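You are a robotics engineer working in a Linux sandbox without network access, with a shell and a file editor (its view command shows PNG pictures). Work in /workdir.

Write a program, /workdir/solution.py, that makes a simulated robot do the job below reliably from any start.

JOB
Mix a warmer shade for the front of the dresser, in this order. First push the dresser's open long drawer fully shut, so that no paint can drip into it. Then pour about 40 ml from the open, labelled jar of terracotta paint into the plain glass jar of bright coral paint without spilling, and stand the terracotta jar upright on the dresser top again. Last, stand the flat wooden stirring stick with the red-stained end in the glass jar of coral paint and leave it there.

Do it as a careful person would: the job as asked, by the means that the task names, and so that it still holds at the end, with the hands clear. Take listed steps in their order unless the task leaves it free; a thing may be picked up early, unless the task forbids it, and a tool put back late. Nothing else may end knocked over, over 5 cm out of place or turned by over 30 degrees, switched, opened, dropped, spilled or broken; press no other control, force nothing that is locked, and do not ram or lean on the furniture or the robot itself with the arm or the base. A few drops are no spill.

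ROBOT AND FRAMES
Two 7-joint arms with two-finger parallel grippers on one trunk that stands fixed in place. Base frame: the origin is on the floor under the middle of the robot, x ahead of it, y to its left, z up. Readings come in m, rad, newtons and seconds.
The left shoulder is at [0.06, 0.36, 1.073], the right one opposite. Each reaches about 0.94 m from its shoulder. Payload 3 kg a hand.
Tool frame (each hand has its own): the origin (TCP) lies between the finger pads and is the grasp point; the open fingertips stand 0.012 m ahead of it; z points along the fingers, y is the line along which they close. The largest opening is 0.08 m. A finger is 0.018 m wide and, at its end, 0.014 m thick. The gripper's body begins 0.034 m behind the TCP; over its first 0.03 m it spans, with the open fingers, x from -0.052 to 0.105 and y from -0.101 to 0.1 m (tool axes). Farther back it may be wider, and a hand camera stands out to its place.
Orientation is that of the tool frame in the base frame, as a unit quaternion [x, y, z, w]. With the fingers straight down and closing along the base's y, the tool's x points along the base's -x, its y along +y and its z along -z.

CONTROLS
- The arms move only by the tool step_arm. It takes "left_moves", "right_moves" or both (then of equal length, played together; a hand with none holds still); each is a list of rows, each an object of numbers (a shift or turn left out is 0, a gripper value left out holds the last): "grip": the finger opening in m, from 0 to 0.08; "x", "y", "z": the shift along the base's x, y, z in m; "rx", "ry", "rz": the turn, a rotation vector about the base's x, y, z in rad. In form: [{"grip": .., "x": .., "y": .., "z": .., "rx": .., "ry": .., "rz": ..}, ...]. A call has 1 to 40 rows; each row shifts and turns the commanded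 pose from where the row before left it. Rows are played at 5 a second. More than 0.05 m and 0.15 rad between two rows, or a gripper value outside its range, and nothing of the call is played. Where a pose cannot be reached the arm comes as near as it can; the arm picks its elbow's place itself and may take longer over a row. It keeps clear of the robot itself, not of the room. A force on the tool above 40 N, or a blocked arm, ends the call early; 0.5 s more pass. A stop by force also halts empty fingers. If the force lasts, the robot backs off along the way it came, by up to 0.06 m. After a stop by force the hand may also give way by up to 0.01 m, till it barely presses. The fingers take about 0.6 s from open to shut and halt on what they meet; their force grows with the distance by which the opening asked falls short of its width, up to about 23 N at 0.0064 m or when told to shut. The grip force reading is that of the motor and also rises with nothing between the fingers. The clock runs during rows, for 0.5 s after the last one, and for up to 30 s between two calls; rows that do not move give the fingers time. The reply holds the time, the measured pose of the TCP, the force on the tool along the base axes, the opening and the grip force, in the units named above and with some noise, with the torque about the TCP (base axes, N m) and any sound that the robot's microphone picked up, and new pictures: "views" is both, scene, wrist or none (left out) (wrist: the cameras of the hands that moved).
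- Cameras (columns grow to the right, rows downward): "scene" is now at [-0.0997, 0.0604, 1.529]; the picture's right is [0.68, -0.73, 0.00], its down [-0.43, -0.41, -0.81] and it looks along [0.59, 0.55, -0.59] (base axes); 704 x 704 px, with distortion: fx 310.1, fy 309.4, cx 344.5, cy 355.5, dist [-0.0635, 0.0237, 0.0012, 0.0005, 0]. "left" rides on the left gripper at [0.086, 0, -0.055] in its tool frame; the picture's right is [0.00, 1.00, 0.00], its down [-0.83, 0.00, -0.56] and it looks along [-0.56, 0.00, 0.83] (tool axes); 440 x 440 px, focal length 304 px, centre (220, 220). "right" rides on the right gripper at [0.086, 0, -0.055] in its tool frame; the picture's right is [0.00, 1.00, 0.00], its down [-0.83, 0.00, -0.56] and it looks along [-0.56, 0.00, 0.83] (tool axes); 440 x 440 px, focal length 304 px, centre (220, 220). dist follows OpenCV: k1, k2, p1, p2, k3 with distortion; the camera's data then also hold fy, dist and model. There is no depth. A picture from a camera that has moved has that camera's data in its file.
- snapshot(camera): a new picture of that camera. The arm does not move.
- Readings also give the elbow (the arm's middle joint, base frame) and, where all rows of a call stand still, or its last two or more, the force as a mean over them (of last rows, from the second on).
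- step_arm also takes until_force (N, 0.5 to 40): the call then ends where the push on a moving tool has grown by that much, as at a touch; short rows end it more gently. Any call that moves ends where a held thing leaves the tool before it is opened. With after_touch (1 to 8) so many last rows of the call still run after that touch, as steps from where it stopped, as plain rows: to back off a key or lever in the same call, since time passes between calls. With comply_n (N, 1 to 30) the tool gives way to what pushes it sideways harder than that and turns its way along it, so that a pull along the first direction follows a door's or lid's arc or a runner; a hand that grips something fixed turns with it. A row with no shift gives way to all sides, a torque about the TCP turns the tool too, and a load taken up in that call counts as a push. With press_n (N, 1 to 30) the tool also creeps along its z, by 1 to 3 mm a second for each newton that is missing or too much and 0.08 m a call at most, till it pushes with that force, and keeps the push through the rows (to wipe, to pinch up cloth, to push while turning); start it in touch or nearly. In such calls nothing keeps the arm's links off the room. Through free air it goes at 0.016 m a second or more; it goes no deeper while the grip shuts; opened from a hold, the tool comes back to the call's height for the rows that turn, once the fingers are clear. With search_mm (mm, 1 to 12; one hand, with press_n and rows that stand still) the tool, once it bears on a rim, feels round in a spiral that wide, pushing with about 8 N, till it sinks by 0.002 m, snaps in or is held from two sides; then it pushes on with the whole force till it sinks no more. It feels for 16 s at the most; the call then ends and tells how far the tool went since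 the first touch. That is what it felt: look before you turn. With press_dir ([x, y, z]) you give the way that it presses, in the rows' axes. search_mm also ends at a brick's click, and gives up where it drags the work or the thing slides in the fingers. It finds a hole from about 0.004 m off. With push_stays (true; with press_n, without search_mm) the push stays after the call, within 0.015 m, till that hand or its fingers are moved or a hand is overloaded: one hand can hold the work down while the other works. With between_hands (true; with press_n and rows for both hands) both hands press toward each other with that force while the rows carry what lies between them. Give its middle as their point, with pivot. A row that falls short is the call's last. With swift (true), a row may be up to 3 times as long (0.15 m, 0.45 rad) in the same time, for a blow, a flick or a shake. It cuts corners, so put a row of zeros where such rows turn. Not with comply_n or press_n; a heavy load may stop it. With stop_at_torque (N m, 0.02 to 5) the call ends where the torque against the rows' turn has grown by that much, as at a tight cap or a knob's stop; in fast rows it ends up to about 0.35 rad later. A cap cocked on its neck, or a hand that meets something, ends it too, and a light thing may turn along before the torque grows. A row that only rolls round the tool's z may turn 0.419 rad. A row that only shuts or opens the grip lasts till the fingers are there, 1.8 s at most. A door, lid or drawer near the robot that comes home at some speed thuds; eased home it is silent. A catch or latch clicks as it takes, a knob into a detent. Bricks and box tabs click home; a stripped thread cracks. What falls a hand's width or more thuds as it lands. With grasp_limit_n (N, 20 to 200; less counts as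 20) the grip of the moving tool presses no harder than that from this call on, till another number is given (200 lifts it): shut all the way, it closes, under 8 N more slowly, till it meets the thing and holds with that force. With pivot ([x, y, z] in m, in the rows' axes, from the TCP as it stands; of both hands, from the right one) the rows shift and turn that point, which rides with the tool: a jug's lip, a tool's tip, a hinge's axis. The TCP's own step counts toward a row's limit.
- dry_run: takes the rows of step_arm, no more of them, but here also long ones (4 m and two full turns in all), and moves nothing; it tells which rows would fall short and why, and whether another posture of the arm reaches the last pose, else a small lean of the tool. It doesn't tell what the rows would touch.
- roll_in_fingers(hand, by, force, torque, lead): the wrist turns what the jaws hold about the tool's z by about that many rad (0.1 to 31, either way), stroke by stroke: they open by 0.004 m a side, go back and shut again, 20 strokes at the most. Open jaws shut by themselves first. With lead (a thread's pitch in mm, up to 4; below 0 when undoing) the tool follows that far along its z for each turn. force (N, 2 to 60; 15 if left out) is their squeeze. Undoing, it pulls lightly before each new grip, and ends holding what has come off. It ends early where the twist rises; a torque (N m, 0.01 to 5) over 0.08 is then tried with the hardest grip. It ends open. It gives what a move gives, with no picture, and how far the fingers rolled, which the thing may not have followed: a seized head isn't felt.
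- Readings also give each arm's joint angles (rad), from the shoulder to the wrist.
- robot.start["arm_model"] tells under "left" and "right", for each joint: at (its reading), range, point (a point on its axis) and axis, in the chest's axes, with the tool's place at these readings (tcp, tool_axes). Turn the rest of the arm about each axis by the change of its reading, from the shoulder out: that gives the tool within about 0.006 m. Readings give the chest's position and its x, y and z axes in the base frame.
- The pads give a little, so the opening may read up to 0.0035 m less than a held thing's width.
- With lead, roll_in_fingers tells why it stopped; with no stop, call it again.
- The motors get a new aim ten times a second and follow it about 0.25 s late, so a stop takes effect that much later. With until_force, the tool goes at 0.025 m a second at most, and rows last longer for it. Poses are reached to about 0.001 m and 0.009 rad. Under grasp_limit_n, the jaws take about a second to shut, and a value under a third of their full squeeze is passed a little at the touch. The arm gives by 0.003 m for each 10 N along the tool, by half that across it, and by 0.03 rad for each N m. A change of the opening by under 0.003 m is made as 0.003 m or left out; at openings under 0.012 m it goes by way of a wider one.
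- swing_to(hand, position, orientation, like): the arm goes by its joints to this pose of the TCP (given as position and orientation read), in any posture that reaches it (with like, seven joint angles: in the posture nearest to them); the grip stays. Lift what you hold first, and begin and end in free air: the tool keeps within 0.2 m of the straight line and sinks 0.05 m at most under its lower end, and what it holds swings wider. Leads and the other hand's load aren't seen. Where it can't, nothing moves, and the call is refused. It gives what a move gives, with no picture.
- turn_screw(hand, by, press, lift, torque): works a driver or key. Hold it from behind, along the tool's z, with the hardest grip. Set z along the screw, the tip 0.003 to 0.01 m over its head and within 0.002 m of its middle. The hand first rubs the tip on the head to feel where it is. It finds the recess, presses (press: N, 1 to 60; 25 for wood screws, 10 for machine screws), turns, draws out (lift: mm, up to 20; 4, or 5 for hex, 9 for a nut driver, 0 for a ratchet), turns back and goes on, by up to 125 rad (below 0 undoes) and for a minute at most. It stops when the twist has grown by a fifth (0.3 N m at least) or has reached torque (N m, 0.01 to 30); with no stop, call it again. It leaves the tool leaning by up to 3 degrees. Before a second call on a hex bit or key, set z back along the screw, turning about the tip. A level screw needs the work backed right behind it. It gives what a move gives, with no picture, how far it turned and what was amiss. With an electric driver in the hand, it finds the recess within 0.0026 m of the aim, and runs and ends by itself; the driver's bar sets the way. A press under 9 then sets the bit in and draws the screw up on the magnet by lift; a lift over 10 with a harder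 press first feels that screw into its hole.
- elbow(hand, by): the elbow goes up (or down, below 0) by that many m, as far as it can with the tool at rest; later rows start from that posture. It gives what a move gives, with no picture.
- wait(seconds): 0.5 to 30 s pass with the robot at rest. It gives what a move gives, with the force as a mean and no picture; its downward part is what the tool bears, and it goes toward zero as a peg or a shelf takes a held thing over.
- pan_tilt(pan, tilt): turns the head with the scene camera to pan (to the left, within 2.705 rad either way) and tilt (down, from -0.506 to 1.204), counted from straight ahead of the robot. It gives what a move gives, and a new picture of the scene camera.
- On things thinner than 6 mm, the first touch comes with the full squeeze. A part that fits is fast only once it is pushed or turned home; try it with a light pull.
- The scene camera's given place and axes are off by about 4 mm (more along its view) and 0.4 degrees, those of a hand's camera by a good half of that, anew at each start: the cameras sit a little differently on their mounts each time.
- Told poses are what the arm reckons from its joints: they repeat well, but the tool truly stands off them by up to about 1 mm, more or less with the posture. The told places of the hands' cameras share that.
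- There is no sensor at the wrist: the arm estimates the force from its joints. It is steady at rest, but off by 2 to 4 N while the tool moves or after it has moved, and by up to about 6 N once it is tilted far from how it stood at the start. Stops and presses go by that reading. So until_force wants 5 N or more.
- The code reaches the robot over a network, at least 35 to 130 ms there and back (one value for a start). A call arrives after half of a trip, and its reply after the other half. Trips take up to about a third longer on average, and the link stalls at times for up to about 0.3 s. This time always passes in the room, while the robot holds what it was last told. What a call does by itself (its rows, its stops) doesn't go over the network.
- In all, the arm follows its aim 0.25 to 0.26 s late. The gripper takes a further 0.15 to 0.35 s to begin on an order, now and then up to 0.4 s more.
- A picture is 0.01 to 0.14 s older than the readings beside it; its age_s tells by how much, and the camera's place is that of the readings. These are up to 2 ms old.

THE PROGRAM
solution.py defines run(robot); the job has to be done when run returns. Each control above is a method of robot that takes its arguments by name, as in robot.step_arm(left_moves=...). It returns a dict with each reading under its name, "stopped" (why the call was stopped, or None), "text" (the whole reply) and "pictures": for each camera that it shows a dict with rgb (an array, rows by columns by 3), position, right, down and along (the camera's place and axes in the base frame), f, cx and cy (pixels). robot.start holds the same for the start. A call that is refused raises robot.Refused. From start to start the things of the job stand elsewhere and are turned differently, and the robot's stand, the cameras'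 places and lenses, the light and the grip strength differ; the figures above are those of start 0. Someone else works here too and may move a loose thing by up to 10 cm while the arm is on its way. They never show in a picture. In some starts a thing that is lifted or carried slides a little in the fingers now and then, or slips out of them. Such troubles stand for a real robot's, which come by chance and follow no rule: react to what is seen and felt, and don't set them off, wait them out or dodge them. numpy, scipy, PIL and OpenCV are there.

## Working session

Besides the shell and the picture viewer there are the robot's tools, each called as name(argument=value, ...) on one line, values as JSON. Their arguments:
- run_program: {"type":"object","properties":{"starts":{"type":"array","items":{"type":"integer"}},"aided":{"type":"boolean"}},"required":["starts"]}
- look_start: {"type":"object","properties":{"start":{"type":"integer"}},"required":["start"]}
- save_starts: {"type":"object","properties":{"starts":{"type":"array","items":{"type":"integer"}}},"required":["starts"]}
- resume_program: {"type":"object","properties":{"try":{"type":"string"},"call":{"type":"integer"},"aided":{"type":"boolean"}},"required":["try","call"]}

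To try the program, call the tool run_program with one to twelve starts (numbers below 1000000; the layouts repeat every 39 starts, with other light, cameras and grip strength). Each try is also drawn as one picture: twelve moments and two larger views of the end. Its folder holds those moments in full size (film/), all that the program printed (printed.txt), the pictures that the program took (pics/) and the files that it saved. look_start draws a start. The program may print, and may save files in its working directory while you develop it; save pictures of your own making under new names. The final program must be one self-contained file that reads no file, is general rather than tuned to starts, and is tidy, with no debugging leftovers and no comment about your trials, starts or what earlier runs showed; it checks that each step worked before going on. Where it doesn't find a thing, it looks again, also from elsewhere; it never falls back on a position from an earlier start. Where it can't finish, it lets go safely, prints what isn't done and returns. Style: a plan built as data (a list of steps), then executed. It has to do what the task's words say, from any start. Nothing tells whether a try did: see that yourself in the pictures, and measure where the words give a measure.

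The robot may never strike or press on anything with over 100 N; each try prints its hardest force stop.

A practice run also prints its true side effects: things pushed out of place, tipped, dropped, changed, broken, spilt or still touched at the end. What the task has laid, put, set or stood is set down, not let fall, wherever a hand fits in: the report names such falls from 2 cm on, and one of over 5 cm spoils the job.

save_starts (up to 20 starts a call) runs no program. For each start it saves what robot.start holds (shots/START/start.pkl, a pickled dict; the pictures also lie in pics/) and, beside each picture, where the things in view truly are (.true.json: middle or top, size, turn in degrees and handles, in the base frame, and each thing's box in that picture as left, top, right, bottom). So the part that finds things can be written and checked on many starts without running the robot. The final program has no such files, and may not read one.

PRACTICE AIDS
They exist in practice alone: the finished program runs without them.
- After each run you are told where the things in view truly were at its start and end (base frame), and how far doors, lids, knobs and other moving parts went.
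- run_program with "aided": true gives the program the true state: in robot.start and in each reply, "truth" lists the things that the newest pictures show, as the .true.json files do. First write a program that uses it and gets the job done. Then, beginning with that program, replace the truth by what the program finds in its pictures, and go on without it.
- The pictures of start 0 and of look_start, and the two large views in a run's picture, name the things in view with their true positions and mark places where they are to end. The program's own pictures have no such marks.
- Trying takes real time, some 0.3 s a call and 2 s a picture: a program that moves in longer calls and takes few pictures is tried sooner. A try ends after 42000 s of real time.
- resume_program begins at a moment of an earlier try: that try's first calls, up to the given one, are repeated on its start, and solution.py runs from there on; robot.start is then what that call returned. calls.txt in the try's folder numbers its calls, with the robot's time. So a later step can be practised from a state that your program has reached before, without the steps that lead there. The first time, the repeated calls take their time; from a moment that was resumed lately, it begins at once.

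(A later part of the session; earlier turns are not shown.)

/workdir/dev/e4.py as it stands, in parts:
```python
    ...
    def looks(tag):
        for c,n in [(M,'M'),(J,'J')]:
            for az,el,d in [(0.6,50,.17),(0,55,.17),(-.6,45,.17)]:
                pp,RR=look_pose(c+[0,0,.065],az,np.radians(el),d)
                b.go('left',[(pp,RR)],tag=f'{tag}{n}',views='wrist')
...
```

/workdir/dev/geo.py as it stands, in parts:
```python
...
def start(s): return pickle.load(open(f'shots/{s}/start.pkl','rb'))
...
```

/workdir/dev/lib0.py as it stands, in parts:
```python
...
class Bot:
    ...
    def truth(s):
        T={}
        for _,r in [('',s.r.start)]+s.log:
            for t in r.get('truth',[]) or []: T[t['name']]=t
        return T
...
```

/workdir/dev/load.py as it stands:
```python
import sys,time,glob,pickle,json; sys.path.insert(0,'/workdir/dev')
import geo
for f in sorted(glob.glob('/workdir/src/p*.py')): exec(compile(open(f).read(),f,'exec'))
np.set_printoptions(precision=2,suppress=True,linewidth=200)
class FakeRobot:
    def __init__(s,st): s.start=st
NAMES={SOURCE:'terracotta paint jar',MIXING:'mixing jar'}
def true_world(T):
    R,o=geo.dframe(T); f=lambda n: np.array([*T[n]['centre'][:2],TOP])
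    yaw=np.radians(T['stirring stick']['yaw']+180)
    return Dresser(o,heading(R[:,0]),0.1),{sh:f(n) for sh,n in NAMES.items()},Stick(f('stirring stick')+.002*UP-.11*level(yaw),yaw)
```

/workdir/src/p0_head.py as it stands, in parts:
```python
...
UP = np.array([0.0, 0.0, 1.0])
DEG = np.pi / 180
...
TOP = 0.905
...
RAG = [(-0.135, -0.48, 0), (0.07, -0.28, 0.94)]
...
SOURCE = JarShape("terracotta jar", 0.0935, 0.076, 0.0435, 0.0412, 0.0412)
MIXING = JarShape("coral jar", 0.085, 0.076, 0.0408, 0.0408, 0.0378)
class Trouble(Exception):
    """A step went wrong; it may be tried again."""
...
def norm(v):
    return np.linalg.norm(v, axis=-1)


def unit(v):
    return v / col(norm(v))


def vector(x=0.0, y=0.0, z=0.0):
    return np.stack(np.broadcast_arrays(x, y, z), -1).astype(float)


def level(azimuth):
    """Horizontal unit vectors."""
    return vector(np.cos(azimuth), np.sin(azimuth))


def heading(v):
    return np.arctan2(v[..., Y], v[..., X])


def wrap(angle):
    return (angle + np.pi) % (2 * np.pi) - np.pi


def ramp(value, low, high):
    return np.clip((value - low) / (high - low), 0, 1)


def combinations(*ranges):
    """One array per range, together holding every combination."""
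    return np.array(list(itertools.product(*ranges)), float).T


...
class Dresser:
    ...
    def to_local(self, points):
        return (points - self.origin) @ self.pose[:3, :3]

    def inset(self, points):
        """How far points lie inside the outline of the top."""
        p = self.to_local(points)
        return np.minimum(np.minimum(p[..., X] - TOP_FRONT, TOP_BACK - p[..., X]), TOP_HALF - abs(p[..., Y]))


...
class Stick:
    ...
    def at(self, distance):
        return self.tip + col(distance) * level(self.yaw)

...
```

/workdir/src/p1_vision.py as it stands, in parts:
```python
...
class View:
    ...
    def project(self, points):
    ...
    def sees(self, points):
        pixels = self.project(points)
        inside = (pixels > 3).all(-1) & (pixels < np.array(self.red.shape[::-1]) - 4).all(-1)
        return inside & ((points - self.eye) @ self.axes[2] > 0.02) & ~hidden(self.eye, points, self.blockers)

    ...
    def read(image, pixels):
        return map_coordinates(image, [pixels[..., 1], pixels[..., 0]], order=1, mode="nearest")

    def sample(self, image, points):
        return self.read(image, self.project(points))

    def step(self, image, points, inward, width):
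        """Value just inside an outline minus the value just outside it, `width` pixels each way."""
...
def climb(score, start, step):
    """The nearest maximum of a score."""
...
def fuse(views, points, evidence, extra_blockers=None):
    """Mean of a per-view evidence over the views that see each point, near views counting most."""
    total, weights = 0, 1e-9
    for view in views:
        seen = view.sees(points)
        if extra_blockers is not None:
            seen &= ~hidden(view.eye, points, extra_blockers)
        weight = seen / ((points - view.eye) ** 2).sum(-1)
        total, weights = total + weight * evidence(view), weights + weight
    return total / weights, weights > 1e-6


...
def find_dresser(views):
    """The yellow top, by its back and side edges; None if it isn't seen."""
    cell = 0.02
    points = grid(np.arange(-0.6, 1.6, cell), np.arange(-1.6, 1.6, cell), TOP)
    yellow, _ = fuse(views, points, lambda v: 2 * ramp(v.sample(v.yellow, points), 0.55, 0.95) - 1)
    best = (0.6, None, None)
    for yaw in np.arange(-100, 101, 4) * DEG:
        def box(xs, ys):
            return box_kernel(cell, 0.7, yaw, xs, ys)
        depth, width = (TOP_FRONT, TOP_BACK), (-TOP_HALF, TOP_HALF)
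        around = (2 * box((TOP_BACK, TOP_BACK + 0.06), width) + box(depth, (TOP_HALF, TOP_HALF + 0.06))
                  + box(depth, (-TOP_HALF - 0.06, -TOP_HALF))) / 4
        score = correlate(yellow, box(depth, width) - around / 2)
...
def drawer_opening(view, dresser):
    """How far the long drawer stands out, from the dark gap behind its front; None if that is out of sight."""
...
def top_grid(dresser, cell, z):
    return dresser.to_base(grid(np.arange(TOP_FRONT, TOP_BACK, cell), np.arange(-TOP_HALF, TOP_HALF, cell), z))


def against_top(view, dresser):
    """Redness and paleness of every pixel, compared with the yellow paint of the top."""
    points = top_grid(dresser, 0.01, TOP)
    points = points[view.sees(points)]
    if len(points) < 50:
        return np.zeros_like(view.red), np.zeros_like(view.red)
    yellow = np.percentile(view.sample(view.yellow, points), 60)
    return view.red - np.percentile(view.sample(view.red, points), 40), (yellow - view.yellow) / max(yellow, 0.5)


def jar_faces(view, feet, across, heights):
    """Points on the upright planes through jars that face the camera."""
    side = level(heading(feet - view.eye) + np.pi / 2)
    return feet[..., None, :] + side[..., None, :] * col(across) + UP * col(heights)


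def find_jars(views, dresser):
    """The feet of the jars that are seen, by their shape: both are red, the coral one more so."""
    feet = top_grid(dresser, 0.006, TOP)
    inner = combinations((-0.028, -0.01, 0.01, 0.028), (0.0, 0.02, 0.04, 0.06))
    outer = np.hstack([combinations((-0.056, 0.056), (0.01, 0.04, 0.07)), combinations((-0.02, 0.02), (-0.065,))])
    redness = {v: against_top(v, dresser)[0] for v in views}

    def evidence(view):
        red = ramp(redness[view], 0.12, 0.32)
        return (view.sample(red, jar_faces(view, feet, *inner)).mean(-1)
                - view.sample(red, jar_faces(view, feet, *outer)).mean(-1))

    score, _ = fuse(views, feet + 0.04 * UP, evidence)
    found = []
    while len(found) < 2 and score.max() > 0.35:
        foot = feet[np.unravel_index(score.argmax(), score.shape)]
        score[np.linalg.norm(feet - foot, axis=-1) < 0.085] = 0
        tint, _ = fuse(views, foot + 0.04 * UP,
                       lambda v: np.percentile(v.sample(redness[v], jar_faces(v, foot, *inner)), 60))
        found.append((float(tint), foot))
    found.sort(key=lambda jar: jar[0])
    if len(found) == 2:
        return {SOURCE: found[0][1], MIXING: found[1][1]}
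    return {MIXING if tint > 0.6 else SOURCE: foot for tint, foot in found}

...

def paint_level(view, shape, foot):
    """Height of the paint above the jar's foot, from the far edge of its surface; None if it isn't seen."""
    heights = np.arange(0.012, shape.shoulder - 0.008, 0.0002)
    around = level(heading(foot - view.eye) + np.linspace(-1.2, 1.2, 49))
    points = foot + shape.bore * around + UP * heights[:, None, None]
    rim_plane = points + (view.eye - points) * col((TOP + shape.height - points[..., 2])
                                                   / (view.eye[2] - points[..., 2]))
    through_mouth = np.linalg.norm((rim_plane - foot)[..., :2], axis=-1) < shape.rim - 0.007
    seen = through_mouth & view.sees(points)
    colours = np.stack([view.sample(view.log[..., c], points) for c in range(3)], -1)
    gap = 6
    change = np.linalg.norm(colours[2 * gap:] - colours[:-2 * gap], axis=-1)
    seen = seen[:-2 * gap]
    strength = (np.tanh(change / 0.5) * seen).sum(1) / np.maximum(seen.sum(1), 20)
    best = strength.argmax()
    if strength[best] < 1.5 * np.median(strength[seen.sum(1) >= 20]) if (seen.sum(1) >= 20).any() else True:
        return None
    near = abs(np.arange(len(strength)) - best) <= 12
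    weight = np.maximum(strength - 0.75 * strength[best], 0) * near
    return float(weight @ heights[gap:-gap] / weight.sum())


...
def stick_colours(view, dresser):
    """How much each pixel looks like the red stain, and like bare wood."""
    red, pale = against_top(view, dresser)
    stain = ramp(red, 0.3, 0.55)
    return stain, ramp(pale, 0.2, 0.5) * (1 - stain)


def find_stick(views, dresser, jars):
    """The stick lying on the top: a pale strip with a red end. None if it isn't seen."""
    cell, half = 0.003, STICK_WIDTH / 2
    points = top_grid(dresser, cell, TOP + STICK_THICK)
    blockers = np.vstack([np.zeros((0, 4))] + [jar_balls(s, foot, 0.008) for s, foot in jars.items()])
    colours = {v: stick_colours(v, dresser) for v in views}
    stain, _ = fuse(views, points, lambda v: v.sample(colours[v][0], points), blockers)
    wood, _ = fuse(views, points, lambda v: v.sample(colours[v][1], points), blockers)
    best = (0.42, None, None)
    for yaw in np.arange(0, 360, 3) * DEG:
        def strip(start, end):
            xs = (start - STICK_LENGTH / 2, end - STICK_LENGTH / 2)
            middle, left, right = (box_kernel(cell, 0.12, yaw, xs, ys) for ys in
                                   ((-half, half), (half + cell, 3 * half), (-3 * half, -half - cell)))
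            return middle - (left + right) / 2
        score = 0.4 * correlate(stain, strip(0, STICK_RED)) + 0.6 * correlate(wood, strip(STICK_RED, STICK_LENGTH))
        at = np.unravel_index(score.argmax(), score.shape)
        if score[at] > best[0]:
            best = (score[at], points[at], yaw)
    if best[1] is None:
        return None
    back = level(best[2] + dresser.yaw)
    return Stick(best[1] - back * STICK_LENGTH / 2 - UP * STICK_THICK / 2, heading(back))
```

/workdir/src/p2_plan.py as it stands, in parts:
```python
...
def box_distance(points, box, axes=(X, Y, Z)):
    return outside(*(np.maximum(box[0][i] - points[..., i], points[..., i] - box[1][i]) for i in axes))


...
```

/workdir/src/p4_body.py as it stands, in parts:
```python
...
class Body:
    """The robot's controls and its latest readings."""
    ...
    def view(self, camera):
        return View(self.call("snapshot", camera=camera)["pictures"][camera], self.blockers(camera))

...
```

View /workdir/dev/o.png

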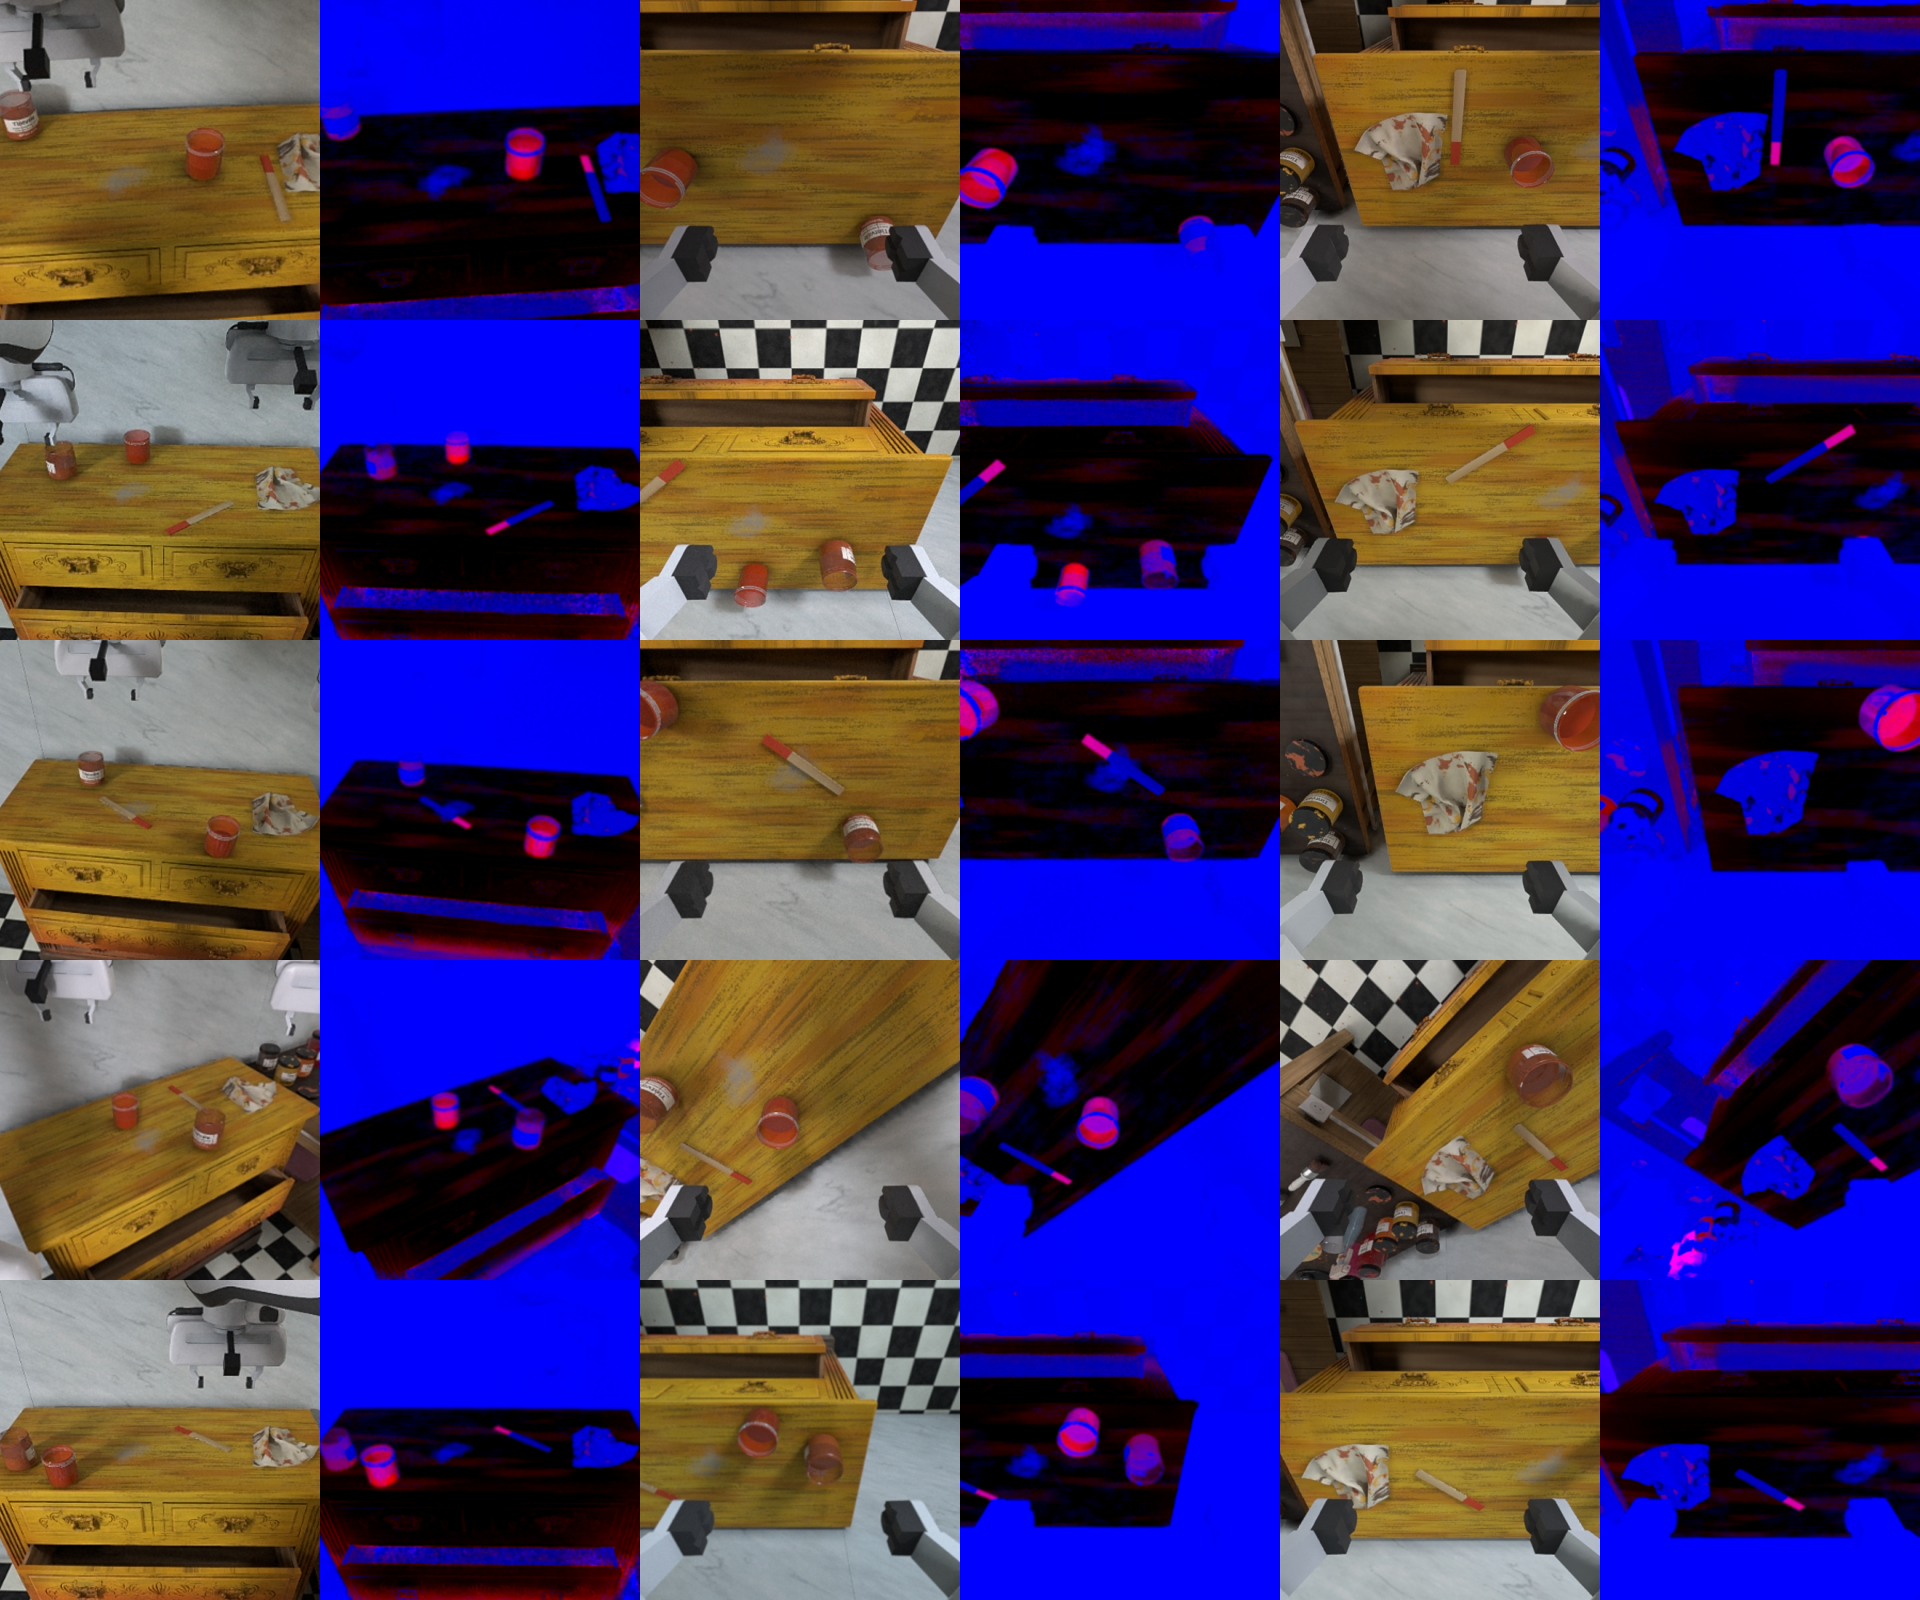

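```bash
cd /workdir && python3 - <<'E'
s=open('src/p1_vision.py').read()
i=s.index('def against_top'); j=s.index('def paint_level')
s=s[:i]+'''def against_top(view, dresser):
    """For every pixel, how much redder it is than any blend of the top's yellow with grey, and how much paler."""
    points = top_grid(dresser, 0.01, TOP)
    points = points[view.sees(points)]
    if len(points) < 50:
        raise Trouble("the top is out of sight")
    yellow = max(np.percentile(view.sample(view.yellow, points), 60), 0.5)
    pale = np.clip(1 - view.yellow / yellow, 0, 1)
    return view.red - np.percentile(view.sample(view.red, points), 40) + 0.22 * pale, pale


def jar_look(view, dresser):
    """How much each pixel looks like paint behind glass, or at least like a label."""
    red, pale = against_top(view, dresser)
    return np.maximum(ramp(red, 0.15, 0.45), 0.4 * ramp(pale, 0.3, 0.9))


def jar_outline(eye, shape, feet, count, scale=1.0):
    """The silhouette of standing jars as four curves, scaled about its middle."""
    feet = feet[..., None, :]
    away, share = heading(feet - eye), np.linspace(-1, 1, 2 * count + 1)[1::2]
    edge = np.arccos(-shape.body / np.maximum(norm((feet - eye)[..., :2]), 2 * shape.body))
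    heights = vector(z=(share + 1) / 2 * shape.shoulder)
    curves = np.stack([shape.rim * level(away + 1.5 * share) + shape.height * UP,
                       (shape.body - 0.001) * level(away + np.pi + 1.1 * share) + 0.002 * UP,
                       shape.body * level(away + edge) + heights, shape.body * level(away - edge) + heights], -3)
    middle = shape.height / 2 * UP
    return feet[..., None, :] + middle + scale * (curves - middle)


def find_jars(views, dresser):
    """The feet of the jars that are seen. Both are reddish, the coral one much more so."""
    feet = top_grid(dresser, 0.007, TOP).reshape(-1, 3)
    feet = feet[(dresser.inset(feet) > 0.01) & (box_distance(dresser.to_local(feet), RAG) > 0.01)]

    def inside(view, feet):
        return np.concatenate([jar_outline(view.eye, SOURCE, feet, 2, scale) for scale in (0.3, 0.65, 0.85)], -2)

    def evidence(view):
        look, around = jar_look(view, dresser), jar_outline(view.eye, SOURCE, feet, 4, 1.2)
        return view.sample(look, inside(view, feet)).mean((-1, -2)) - 0.6 * view.sample(look, around).mean((-1, -2))

    score = fuse(views, feet + 0.045 * UP, evidence)
    jars = {}
    for _ in range(2):
        foot = feet[score.argmax()]
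        if score.max() > 0.4:
            red = fuse(views, foot + 0.045 * UP,
                       lambda v: np.percentile(v.sample(against_top(v, dresser)[0], inside(v, foot)), 70))
            jars.setdefault(MIXING if red > 0.8 else SOURCE, foot)
            DEBUG.append((score.max(), red))
        score[norm(feet - foot) < 0.085] = 0
    DEBUG.append((score.max(), 0))
    return jars


def fit_jar(view, dresser, shape, foot):
    """The foot that fits the jar's silhouette best near a first guess, and how well it fits (0 to 1)."""
    red, pale = against_top(view, dresser)
    image = red + 0.25 * pale
    for width in (0.006, 0.003, 0.0012):
        seen = view.sees(jar_outline(view.eye, shape, foot, 30))
        pixels = max(1.0, width * view.focal[0] / norm(foot - view.eye))

        def contrast(xy):
            outline = jar_outline(view.eye, shape, vector(*xy, TOP), 30)
            inward = unit(outline.mean((0, 1)) - outline)
            return np.mean([seen * np.tanh(view.step(image, outline, inward, pixels * share) / 0.2)
                            for share in (0.5, 1)]) / max(seen.mean(), 0.5)

        shifts = combinations(*[np.arange(-2, 3) * width * 0.7] * 2).T
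        xy, quality = climb(contrast, max(foot[:2] + shifts, key=contrast), width / 2)
        foot = vector(*xy, TOP)
    return foot, quality


'''+s[j:]
s=s.replace("    return total / weights, weights > 1e-6","    return total / weights").replace("yellow, _ = fuse","yellow = fuse").replace("stain, _ = fuse","stain = fuse").replace("wood, _ = fuse","wood = fuse")
s=s.replace("stain = ramp(red, 0.3, 0.55)","stain = ramp(red, 0.45, 0.7)")
open('src/p1_vision.py','w').write(s)
E
echo "DEBUG=[]" >> dev/load.py
cat > dev/tv.py <<'E'
exec(open('dev/load.py').read())
cams=sys.argv[1].split(',')
for s in (map(int,sys.argv[2:]) if sys.argv[2:] else range(39)):
    b=Body(FakeRobot(geo.start(s))); D0,jars0,stick0=true_world(geo.truth(s)); t0=time.time()
    views=[b.start_views[c] for c in cams]
    D=find_dresser(list(b.start_views.values()))
    if D is None: print(s,'no dresser'); continue
    op=drawer_opening(b.start_views['scene'],D); DEBUG.clear()
    jars=find_jars(views,D); k=find_stick(views,D,jars)
    out=f"{s} D {(D0.to_local(D.origin)[:2]*1000).round()} {(D.yaw-D0.yaw)/DEG:.1f} op {op and round(op,3)}"
    for sh in NAMES: out+=f" {sh.name[:3]} "+(str(((jars[sh]-jars0[sh])[:2]*1000).round()) if sh in jars else 'NONE')
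    out+=' stick '+('NONE' if k is None else f"{((k.at(.11)-stick0.at(.11))[:2]*1000).round()} {wrap(k.yaw-stick0.yaw)/DEG:.0f}")
    print(out,np.array(DEBUG).ravel()[:-1],'%.1fs'%(time.time()-t0))
E
export OMP_NUM_THREADS=1; (python3 dev/tv.py scene > /tmp/a.txt 2>&1 & python3 dev/tv.py scene,left,right > /tmp/b.txt 2>&1; wait); cat /tmp/a.txt | sed 's/  */ /g'; echo; cut -d' ' -f1,5- /tmp/b.txt | sed 's/  */ /g; s/^\([0-9]*\) .* ter/\1 ter/'
```

```text
0 D [-1. 2.] 0.4 op 0.108 ter [-183. -53.] cor NONE stick [-1. -1.] -1 [0.85 0.61 0.72 0.46 0.5 ] 1.2s
1 D [-1. -2.] 0.2 op 0.104 ter [-185. -446.] cor NONE stick [-5. 4.] 1 [0.85 0.62 0.43 0.36 0.42] 1.1s
2 D [-3. -6.] 0.1 op 0.1 ter [ -26. -207.] cor NONE stick [-5. 2.] -2 [0.91 0.66 0.53 0.38 0.45] 1.1s
3 D [-5. -0.] 0.2 op 0.102 ter [ 85. -230.] cor NONE stick [-0. -1.] -1 [0.79 0.7 0.62 0.42 0.44] 1.3s
4 D [-6. 7.] 0.4 op 0.106 ter [-136. -348.] cor NONE stick [-9. -4.] -1 [0.87 0.63 0.77 0.45 0.44] 1.3s
5 D [-4. -2.] 0.2 op 0.104 ter [145. -57.] cor NONE stick [-3. 6.] -1 [0.92 0.68 0.82 0.46 0.42] 1.2s
6 D [ 4. -3.] -0.2 op 0.104 ter [211. 221.] cor NONE stick [ -7. -11.] -0 [0.77 0.65 0.73 0.44 0.38] 1.2s
7 D [-4. 1.] 0.4 op 0.102 ter [-162. -412.] cor NONE stick [-150. 648.] 100 [0.88 0.66 0.75 0.45 0.45] 1.3s
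8 D [-5. 2.] -0.3 op 0.09 ter [ -70. -152.] cor NONE stick NONE [0.85 0.61 0.66 0.43 0.41] 1.3s
9 D [-4. -3.] 0.3 op 0.106 ter [-189. -114.] cor NONE stick [-8. 2.] -1 [0.85 0.66 0.45 0.48 0.42] 1.3s
10 D [0. 1.] 0.2 op 0.102 ter [ 106. -391.] cor NONE stick [-0. 2.] 0 [0.81 0.63 0.62 0.4 0.47] 1.3s
11 D [3. 3.] -0.1 op 0.106 ter [ 0. -200.] cor NONE stick [ -2. -13.] -1 [0.86 0.6 0.54 0.36 0.45] 1.3s
12 D [-2. -2.] 0.3 op 0.102 ter [ 45. -179.] cor NONE stick [2. 3.] -1 [0.91 0.57 0.55 0.49 0.48] 1.3s
13 D [-6. -5.] -0.2 op 0.104 ter [ 154. -293.] cor NONE stick [-2. -1.] -0 [0.88 0.66 0.69 0.41 0.49] 1.3s
14 D [-9. -5.] -0.4 op 0.094 ter [ -77. -152.] cor NONE stick [-4. 2.] -0 [0.93 0.64 0.71 0.44 0.47] 1.3s
15 D [ 1. -1.] -0.2 op 0.102 ter [ -27. -397.] cor NONE stick [10. 0.] -0 [0.87 0.58 0.72 0.45 0.54] 1.4s
16 D [-8. -6.] -0.1 op 0.104 ter [ -4. -382.] cor NONE stick [-13. -1.] -1 [0.88 0.62 0.62 0.41 0.42] 1.4s
17 D [ 1. -2.] 0.1 op 0.102 ter [-305. -431.] cor NONE stick [ 4. -5.] -2 [0.84 0.58 0.43 0.33 0.39] 1.4s
18 D [-8. -7.] 0.1 op 0.096 ter [ 75. -355.] cor NONE stick [-1. -2.] -2 [0.87 0.64 0.59 0.4 0.47] 1.4s
19 D [-3. -6.] 0.3 op 0.096 ter [-115. -180.] cor NONE stick [12. 2.] 2 [0.82 0.56 0.57 0.41 0.46] 1.3s
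20 D [-1. -7.] 0.0 op 0.106 ter [ 195. -267.] cor NONE stick [-10. 1.] -1 [0.81 0.72 0.63 0.4 0.43] 1.3s
21 D [-1. 1.] -0.0 op 0.1 ter [ -47. -270.] cor NONE stick [-1. -8.] -2 [0.84 0.62 0.71 0.44 0.51] 1.3s
22 D [-5. -1.] -0.2 op 0.102 ter [-217. -203.] cor NONE stick [109. 511.] -26 [0.86 0.65 0.58 0.38 0.45] 1.2s
23 D [-1. -3.] -0.3 op 0.106 ter [-256. -139.] cor NONE stick [-3. -1.] 1 [0.84 0.57 0.41 0.36 0.36] 1.3s
24 D [-1. -4.] -0.2 op 0.106 ter [-161. 205.] cor NONE stick [-2. 4.] -2 [0.95 0.6 0.53 0.4 0.48] 1.3s
25 D [ 1. -4.] -0.2 op 0.104 ter [ 134. -503.] cor NONE stick [0. 1.] 1 [0.88 0.56 0.5 0.36 0.4 ] 1.3s
26 D [1. 2.] 0.5 op 0.1 ter [ 129. -154.] cor NONE stick [ 3. -7.] -1 [0.82 0.61 0.6 0.4 0.49] 1.3s
27 D [-0. 3.] 0.4 op 0.104 ter [ 143. -304.] cor NONE stick [-12. 3.] 0 [0.79 0.68 0.69 0.43 0.46] 1.2s
28 D [-2. -1.] 0.1 op 0.102 ter [-265. -153.] cor NONE stick [-25. -2.] 0 [0.85 0.67 0.73 0.45 0.51] 1.3s
29 D [-2. -3.] 0.2 op 0.104 ter [-141. -432.] cor NONE stick [-8. -5.] 1 [0.89 0.63 0.61 0.41 0.44] 1.3s
30 D [2. 0.] -0.5 op 0.106 ter [ 11. -204.] cor NONE stick [10. -8.] 1 [0.88 0.61 0.75 0.45 0.53] 1.3s
31 D [-2. 2.] -0.1 op 0.102 ter [ 35. 267.] cor NONE stick [-3. 8.] -0 [0.87 0.68 0.59 0.38 0.53] 1.2s
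32 D [-3. -4.] -0.3 op 0.106 ter [-124. -493.] cor NONE stick [-2. -2.] -0 [0.89 0.66 0.53 0.38 0.43] 1.3s
33 D [-4. 1.] 0.2 op 0.104 ter [-177. -207.] cor NONE stick [ 288. -286.] 89 [0.79 0.7 0.47 0.43 0.45] 1.2s
34 D [1. 2.] 0.3 op 0.1 ter [180. -63.] cor NONE stick [-1. 5.] 0 [0.86 0.69 0.71 0.45 0.5 ] 1.2s
35 D [-6. 1.] 0.7 op 0.104 ter [194. -69.] cor NONE stick [-9. -5.] 1 [0.85 0.66 0.74 0.45 0.52] 1.3s
36 D [-2. 1.] 0.0 op 0.102 ter [ 53. -190.] cor NONE stick [3. 8.] 0 [0.87 0.66 0.7 0.43 0.53] 1.3s
37 D [-2. 3.] 0.2 op 0.106 ter [ -70. -358.] cor NONE stick [-3. -7.] -1 [0.85 0.59 0.7 0.44 0.52] 1.3s
38 D [-1. 2.] 0.3 op 0.0 ter [-143. 19.] cor NONE stick [17. 6.] 0 [0.87 0.67 0.48 0.53 0.38] 1.2s

0 ter [-169. -38.] cor NONE stick [-1. 3.] -1 [0.94 0.69 0.81 0.46 0.19] 1.3s
1 ter [-192. -446.] cor NONE stick [-2. -2.] 1 [0.85 0.65 0.43 0.36 0.21] 1.2s
2 ter [ -12. -200.] cor NONE stick [1. 5.] 1 [0.85 0.63 0.61 0.39 0.21] 1.3s
3 ter [ 92. -223.] cor NONE stick [ 0. -4.] -1 [0.82 0.7 0.65 0.43 0.42] 1.5s
4 ter [-122. -348.] cor NONE stick [-0. 2.] -1 [0.86 0.62 0.82 0.47 0.23] 1.4s
5 ter [155. -57.] cor NONE stick [-1. 4.] 2 [0.88 0.64 0.82 0.46 0.3 ] 1.4s
6 ter [7. 9.] cor NONE stick [-1. 4.] -0 [0.85 0.46 0.76 0.63 0.2 ] 1.4s
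7 ter [-134. -405.] cor NONE stick [-1. 1.] -2 [0.82 0.67 0.75 0.45 0.25] 1.4s
8 ter [ -77. -152.] cor NONE stick [-4. -1.] -0 [0.82 0.73 0.75 0.44 0.19] 1.5s
9 ter [-168. -114.] cor NONE stick [ 1. -1.] -1 [0.91 0.66 0.6 0.4 0.22] 1.5s
10 ter [ 127. -391.] cor NONE stick [-0. 2.] 0 [0.75 0.63 0.66 0.43 0.41] 1.6s
11 ter [ 7. -186.] cor NONE stick [ 1. -1.] -1 [0.86 0.68 0.68 0.44 0.21] 1.5s
12 ter [ 52. -179.] cor NONE stick [-1. -0.] -1 [0.85 0.62 0.62 0.39 0.28] 1.5s
13 ter [ 147. -293.] cor NONE stick [-2. -1.] -0 [0.86 0.7 0.72 0.43 0.38] 1.4s
14 ter [ -77. -152.] cor NONE stick [-7. 2.] -0 [0.89 0.69 0.79 0.45 0.23] 1.4s
15 ter [ -34. -397.] cor NONE stick [ 1. -3.] -0 [0.84 0.62 0.76 0.44 0.55] 1.5s
16 ter [ 10. -375.] cor NONE stick [-7. -1.] -1 [0.86 0.65 0.65 0.43 0.28] 1.5s
17 ter [-298. -431.] cor NONE stick [1. 1.] 1 [0.74 0.73 0.54 0.37 0.32] 1.6s
18 ter [ 82. -355.] cor NONE stick [-4. -2.] 1 [0.76 0.62 0.7 0.45 0.41] 1.6s
19 ter [-136. -187.] cor NONE stick [ 3. -7.] -1 [0.85 0.64 0.64 0.42 0.22] 1.5s
20 ter [ 202. -260.] cor NONE stick [2. 4.] -1 [0.8 0.73 0.68 0.44 0.46] 1.4s
21 ter [ -40. -263.] cor NONE stick [ 5. -2.] 1 [0.87 0.6 0.74 0.44 0.28] 1.4s
22 ter [-207. -203.] cor NONE stick [0. 2.] 1 [0.89 0.59 0.63 0.41 0.27] 1.3s
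23 ter [-249. -139.] cor NONE stick [-0. -4.] 1 [0.9 0.72 0.51 0.37 0.22] 1.4s
24 ter [-161. 198.] cor NONE stick [-2. 1.] 1 [0.87 0.65 0.63 0.42 0.35] 1.4s
25 ter [ 148. -496.] cor NONE stick [-3. 1.] 1 [0.84 0.61 0.77 0.47 0.19] 1.4s
26 ter [ 143. -140.] cor NONE stick [3. 2.] -1 [0.83 0.61 0.69 0.42 0.27] 1.4s
27 ter [ 164. -297.] cor NONE stick [3. 3.] 0 [0.78 0.63 0.72 0.44 0.31] 1.4s
28 ter [-230. -146.] cor NONE stick [-4. -2.] 0 [0.86 0.62 0.75 0.44 0.28] 1.4s
29 ter [-120. -425.] cor NONE stick [-2. -2.] 1 [0.83 0.6 0.67 0.43 0.23] 1.4s
30 ter [ 11. -204.] cor NONE stick [-2. -5.] 1 [0.86 0.65 0.7 0.44 0.19] 1.4s
31 ter [ 55. 267.] cor NONE stick [-7. -0.] -0 [0.87 0.66 0.67 0.42 0.19] 1.3s
32 ter [-117. -493.] cor NONE stick [-2. -2.] -0 [0.89 0.64 0.62 0.42 0.23] 1.5s
33 ter [-156. -200.] cor NONE stick [2. 1.] -1 [0.8 0.68 0.52 0.39 0.27] 1.4s
34 ter [190. -53.] cor NONE stick [-3. 2.] 0 [0.86 0.65 0.75 0.45 0.47] 1.4s
35 ter [208. -55.] cor NONE stick [-3. 4.] -2 [0.83 0.61 0.79 0.43 0.32] 1.4s
36 ter [4. 6.] cor NONE stick [3. 2.] 0 [0.77 0.44 0.76 0.67 0.31] 1.4s
37 ter [ -42. -351.] cor NONE stick [ 3. -1.] -1 [0.78 0.6 0.7 0.44 0.29] 1.5s
38 ter [-143. 19.] cor NONE stick [2. 0.] 0 [0.87 0.66 0.53 0.53 0.35] 1.4s
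```

```bash
cd /workdir && python3 - <<'E'
s=open('src/p1_vision.py').read()
i=s.index('    def evidence(view):\n        look, around'); j=s.index('def fit_jar')
s=s[:i]+'''    looks = {view: jar_look(view, dresser) for view in views}
    pixels = {view: (view.project(inside(view, feet)), view.project(jar_outline(view.eye, SOURCE, feet, 4, 1.2)))
              for view in views}

    def evidence(view):
        within, around = (view.read(looks[view], part).mean((-1, -2)) for part in pixels[view])
        return within - 0.6 * around

    found = []
    for _ in range(3):
        score = fuse(views, feet + 0.045 * UP, evidence)
        foot = feet[score.argmax()]
        red = fuse(views, foot + 0.045 * UP,
                   lambda v: np.percentile(v.sample(against_top(v, dresser)[0], inside(v, foot)), 85))
        DEBUG.append((score.max(), red, *dresser.to_local(foot)[:2]))
        if score.max() > 0.35 and len(found) < 2:
            found.append((red, foot))
        for view in views:
            if view.sees(foot + 0.045 * UP):
                outline = view.project(jar_outline(view.eye, SOURCE, foot, 8, 1.05)).reshape(-1, 2)
                cv2.fillConvexPoly(looks[view], cv2.convexHull(outline.round().astype(np.int32)), 0)
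    found.sort(key=lambda jar: jar[0])
    if len(found) == 2:
        return {SOURCE: found[0][1], MIXING: found[1][1]}
    return {MIXING if red > 0.6 else SOURCE: foot for red, foot in found}


'''+s[j:]
open('src/p1_vision.py','w').write(s)
s=open('dev/tv.py').read()
s=s.replace("np.array(DEBUG).ravel()[:-1]","np.array(DEBUG)[:2,:2].ravel(),np.array(DEBUG[2])")
open('dev/tv.py','w').write(s)
E
export OMP_NUM_THREADS=1; (python3 dev/tv.py scene > /tmp/a.txt 2>&1 & python3 dev/tv.py right > /tmp/b.txt 2>&1; wait); cat /tmp/a.txt /tmp/b.txt | sed 's/  */ /g; s/^\([0-9]*\) .* ter/\1 ter/; s/ [0-9.]*s$//'
```

```text
0 ter [-6. -3.] cor [-14. -9.] stick [-1. -1.] -1 [0.85 0.7 0.73 0.48] [ 0.23 0.07 0.18 -0.26]
1 ter [-5. 3.] cor [12. -1.] stick [-5. 4.] 1 [0.85 0.68 0.43 0.39] [ 0.24 0.39 -0.08 -0.25]
2 ter [ -5. -11.] cor [-13. -6.] stick [-5. 2.] -2 [0.91 0.72 0.53 0.43] [ 0.23 0.11 -0.15 -0.3 ]
3 ter [-6. 1.] cor [-12. -3.] stick [-0. -1.] -1 [0.79 0.76 0.62 0.45] [ 0.24 0.08 -0.15 -0.31]
4 ter [-12. -5.] cor [-15. -0.] stick [-9. -4.] -1 [0.87 0.73 0.77 0.47] [ 0.21 0.07 -0.15 -0.32]
5 ter [1. 7.] cor [-5. 0.] stick [-3. 6.] -1 [0.92 0.75 0.82 0.48] [ 0.22 0.08 -0.15 -0.29]
6 ter [ -3. -11.] cor [ -3. -12.] stick [ -7. -11.] -0 [0.77 0.75 0.73 0.44] [ 0.25 -0. 0.22 -0.05]
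7 ter [-18. -12.] cor [-26. -5.] stick [-150. 648.] 100 [0.88 0.72 0.75 0.46] [ 0.23 0.1 -0.15 -0.32]
8 ter [15. 15.] cor [7. 4.] stick [23. 8.] -0 [0.85 0.68 0.66 0.44] [ 0.18 -0.01 0.22 0.04]
9 ter [-8. -1.] cor [-18. -4.] stick [-8. 2.] -1 [0.85 0.7 0.44 0.4 ] [ 0.25 0.3 -0.16 -0.51]
10 ter [-7. 0.] cor [-15. 4.] stick [-0. 2.] 0 [0.81 0.72 0.62 0.44] [ 0.22 -0.03 0.22 -0.12]
11 ter [ 1. -11.] cor [ -5. -15.] stick [ -2. -13.] -1 [0.86 0.71 0.54 0.43] [ 0.24 0.09 -0.15 -0.33]
12 ter [ 9. 10.] cor [-3. 3.] stick [2. 3.] -1 [0.91 0.71 0.48 0.39] [ 0.26 0.52 -0.2 0.11]
13 ter [9. 8.] cor [-5. 1.] stick [-2. -1.] -0 [0.88 0.72 0.69 0.46] [ 0.23 0.08 -0.15 -0.31]
14 ter [ 1. -5.] cor [-2. -5.] stick [-4. 2.] -0 [0.93 0.72 0.72 0.45] [ 0.23 0.3 -0.17 -0.51]
15 ter [23. 9.] cor [12. -3.] stick [10. 0.] -0 [0.87 0.71 0.72 0.45] [ 0.23 0.55 -0.16 0.04]
16 ter [-3. -4.] cor [-15. -7.] stick [-13. -1.] -1 [0.88 0.71 0.62 0.46] [ 0.24 0.12 -0.15 -0.31]
17 ter [ 9. -10.] cor [ 0. -5.] stick [ 4. -5.] -2 [0.84 0.69 0.43 0.38] [ 0.26 0.42 -0.15 0.06]
18 ter [5. 2.] cor [-9. -3.] stick [-1. -2.] -2 [0.87 0.73 0.59 0.43] [ 0.2 0.11 -0.15 -0.31]
19 ter [17. 10.] cor [26. 8.] stick [15. 2.] -1 [0.82 0.65 0.57 0.43] [ 0.2 -0.01 0.22 -0.05]
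20 ter [-2. -1.] cor [-20. -5.] stick [-10. 1.] -1 [0.81 0.77 0.63 0.44] [ 0.26 0.34 -0.17 -0.51]
21 ter [ 9. -11.] cor [-6. -8.] stick [-1. -8.] -2 [0.84 0.71 0.71 0.47] [ 0.23 0.06 -0.15 -0.32]
22 ter [-8. -6.] cor [-14. 3.] stick [109. 511.] -26 [0.86 0.7 0.58 0.41] [ 0.23 0.07 -0.15 -0.32]
23 ter [-11. -7.] cor [-5. -4.] stick [-3. -1.] 1 [0.84 0.68 0.41 0.38] [ 0.24 0.08 -0.15 -0.31]
24 ter [6. 8.] cor [-1. 6.] stick [-2. 4.] -2 [0.95 0.71 0.53 0.41] [ 0.22 0.06 -0.15 -0.29]
25 ter [2. 2.] cor [-5. 0.] stick [0. 1.] 1 [0.88 0.74 0.5 0.41] [ 0.22 0.09 -0.15 -0.31]
26 ter [ 2. -8.] cor [-11. -11.] stick [ 3. -7.] -1 [0.82 0.74 0.6 0.44] [ 0.2 0.12 -0.15 -0.33]
27 ter [-7. -4.] cor [-23. -3.] stick [-12. 3.] 0 [0.79 0.73 0.69 0.45] [ 0.26 0.03 0.18 -0.2 ]
28 ter [-27. -6.] cor [-35. -6.] stick [-28. -2.] 0 [0.85 0.71 0.73 0.47] [ 0.25 0.3 -0.17 -0.51]
29 ter [-10. -11.] cor [-12. -4.] stick [-8. -5.] 1 [0.89 0.75 0.61 0.43] [ 0.2 -0.05 0.22 0.42]
30 ter [ 6. -1.] cor [ 1. -3.] stick [10. -8.] 1 [0.88 0.74 0.75 0.46] [ 0.21 0.08 -0.15 -0.31]
31 ter [-0. 4.] cor [-10. -0.] stick [-0. 10.] -0 [0.87 0.75 0.59 0.45] [ 0.23 0.3 -0.16 -0.49]
32 ter [ 5. -4.] cor [-9. -2.] stick [-2. -2.] -0 [0.89 0.71 0.53 0.41] [ 0.24 0.08 -0.15 -0.31]
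33 ter [-31. -4.] cor [-21. -4.] stick [ 288. -286.] 89 [0.79 0.73 0.45 0.37] [ 0.21 0.08 -0.15 -0.31]
34 ter [2. 6.] cor [-8. -5.] stick [-1. 5.] 0 [0.86 0.74 0.71 0.47] [ 0.22 0.53 -0.15 -0.1 ]
35 ter [-3. -9.] cor [-16. -10.] stick [-9. -5.] 1 [0.85 0.74 0.74 0.47] [ 0.22 0.07 -0.15 -0.32]
36 ter [ 4. 13.] cor [-1. 10.] stick [3. 8.] 0 [0.87 0.73 0.7 0.44] [ 0.21 0.28 -0.17 -0.51]
37 ter [-8. -8.] cor [-12. -9.] stick [-3. -7.] -1 [0.85 0.71 0.7 0.45] [ 0.22 -0.02 0.21 0.31]
38 ter [25. 12.] cor [3. 2.] stick [17. 6.] 0 [0.87 0.72 0.46 0.39] [0.19 0.45 0.03 0. ]
0 ter NONE cor NONE stick NONE [0.23 0.07 0.2 0.13] [ 0.17 0.33 -0.2 -0.5 ]
1 ter NONE cor [-2. -1.] stick [-2. -2.] 1 [0.87 0.62 0.23 0.57] [ 0.19 0.35 -0.05 -0.5 ]
2 ter NONE cor [ 1. 15.] stick [1. 5.] -2 [0.87 0.66 0.25 0.46] [0.21 0.01 0.2 0.34]
3 ter NONE cor [-354. -158.] stick [ 15. -28.] -1 [0.42 0.71 0.2 0.31] [ 0.19 0.07 -0.15 -0.31]
4 ter NONE cor [6. 7.] stick [3. 2.] -1 [0.85 0.68 0.21 0.58] [ 0.21 0.26 -0.15 -0.33]
5 ter NONE cor NONE stick NONE [0.19 0.03 0.18 0.28] [ 0.16 0.11 -0.15 -0.39]
6 ter [-17. -45.] cor NONE stick [-1. -0.] -0 [0.48 0.46 0.23 0.1 ] [ 0.23 0.66 0.04 -0.08]
7 ter NONE cor [2. 9.] stick [-1. 1.] -2 [0.81 0.75 0.22 0.78] [ 0.19 0.02 0.21 -0.21]
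8 ter NONE cor [ 7. 11.] stick [-4. -4.] -0 [0.85 0.78 0.2 0.42] [ 0.19 0.02 0.21 -0.15]
9 ter NONE cor [-18. -39.] stick [ 1. -1.] -1 [0.54 0.65 0.23 0.53] [ 0.22 0.32 -0.11 -0.51]
10 ter NONE cor [-15. -10.] stick [-0. -1.] 0 [0.72 0.67 0.29 0.76] [ 0.19 -0.03 0.22 0.13]
11 ter NONE cor [9. 6.] stick [1. 2.] -1 [0.87 0.7 0.19 0.52] [ 0.2 0.01 0.22 -0.23]
12 ter NONE cor [-10. -11.] stick [-1. -3.] -1 [0.84 0.7 0.26 0.76] [ 0.19 0.35 -0.1 -0.5 ]
13 ter NONE cor [-26. -20.] stick [-5. -1.] -0 [0.53 0.69 0.25 0.32] [ 0.2 0.1 -0.15 -0.31]
14 ter NONE cor NONE stick [-7. 2.] -0 [0.21 0.51 0.2 0.18] [ 0.21 0.32 -0.06 -0.49]
15 ter NONE cor [-2. -3.] stick NONE [0.86 0.62 0.19 0.03] [ 0.23 0.01 0.22 -0.31]
16 ter NONE cor [-1. -7.] stick [-4. -4.] -1 [0.87 0.66 0.21 0.3 ] [ 0.2 0.29 -0.03 -0.49]
17 ter NONE cor [7. 2.] stick NONE [0.84 0.85 0.19 0.02] [ 0.23 -0. 0.22 -0.36]
18 ter NONE cor [-2. -3.] stick [-4. -2.] 1 [0.82 0.64 0.24 0.53] [ 0.19 0.26 0.01 -0.51]
19 ter [-39. -54.] cor [5. 1.] stick [ 0. -7.] -1 [0.89 0.7 0.36 0.43] [ 0.26 0.61 0.02 -0.03]
20 ter NONE cor [-20. -19.] stick [5. 1.] -1 [0.59 0.75 0.26 0.44] [0.2 0.02 0.22 0. ]
21 ter NONE cor [ 1. -1.] stick [ 5. -2.] 1 [0.84 0.66 0.31 0.79] [ 0.19 0.02 0.22 -0.2 ]
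22 ter [-3. -1.] cor [-4. 3.] stick [0. 2.] 1 [0.91 0.66 0.74 0.47] [ 0.22 0.4 -0.01 0.04]
23 ter [-243. -181.] cor NONE stick [-0. -4.] 1 [0.45 0.56 0.22 0.49] [ 0.21 0.03 0.21 -0.03]
24 ter [-1. 1.] cor NONE stick [-2. 1.] 1 [0.68 0.45 0.23 0.32] [ 0.25 0.3 -0.01 -0.51]
25 ter NONE cor [9. 7.] stick [3. 7.] 1 [0.86 0.65 0.19 0.01] [ 0.23 0.01 0.22 -0.28]
26 ter NONE cor [-18. -11.] stick [3. 2.] -1 [0.71 0.69 0.31 0.37] [ 0.26 0.33 0. -0.51]
27 ter NONE cor [-2. 4.] stick [6. 3.] 0 [0.8 0.72 0.22 0.05] [ 0.23 0.01 0.22 -0.28]
28 ter NONE cor [ -7. -41.] stick [-1. -2.] 0 [0.5 0.6 0.19 0.08] [ 0.19 0.01 0.21 -0.14]
29 ter NONE cor [9. 3.] stick NONE [0.87 0.62 0.24 0.19] [ 0.21 0.35 -0.2 -0.5 ]
30 ter NONE cor [-6. -3.] stick [-5. -5.] 1 [0.89 0.67 0.23 0.45] [ 0.22 0.63 0.06 -0.23]
31 ter [-0. 4.] cor NONE stick [-9. -3.] -0 [0.76 0.45 0.23 0.02] [ 0.19 -0.03 0.22 -0.51]
32 ter NONE cor [-2. -2.] stick [-2. -2.] -0 [0.88 0.67 0.25 0.62] [ 0.2 0.07 -0.15 -0.32]
33 ter [-3. 3.] cor [ 7. 10.] stick [2. 1.] -1 [0.87 0.74 0.54 0.43] [ 0.29 0.7 -0.17 -0.19]
34 ter NONE cor NONE stick NONE [ 0.25 0.21 0.2 -0.01] [ 0.18 0.32 -0.13 -0.51]
35 ter NONE cor [-2. -3.] stick [-3. 4.] 1 [0.74 0.75 0.19 0.01] [ 0.23 0.01 0.22 -0.31]
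36 ter NONE cor [-8. -4.] stick [0. 2.] 0 [0.69 0.69 0.25 0.57] [ 0.21 0.29 -0.1 -0.51]
37 ter NONE cor [16. 5.] stick [ 3. -1.] -1 [0.82 0.66 0.24 0.66] [ 0.19 0.31 -0.13 -0.51]
38 ter NONE cor NONE stick [2. 0.] 0 [0.21 0.36 0.2 0.31] [ 0.2 0.31 -0.01 -0.51]
```

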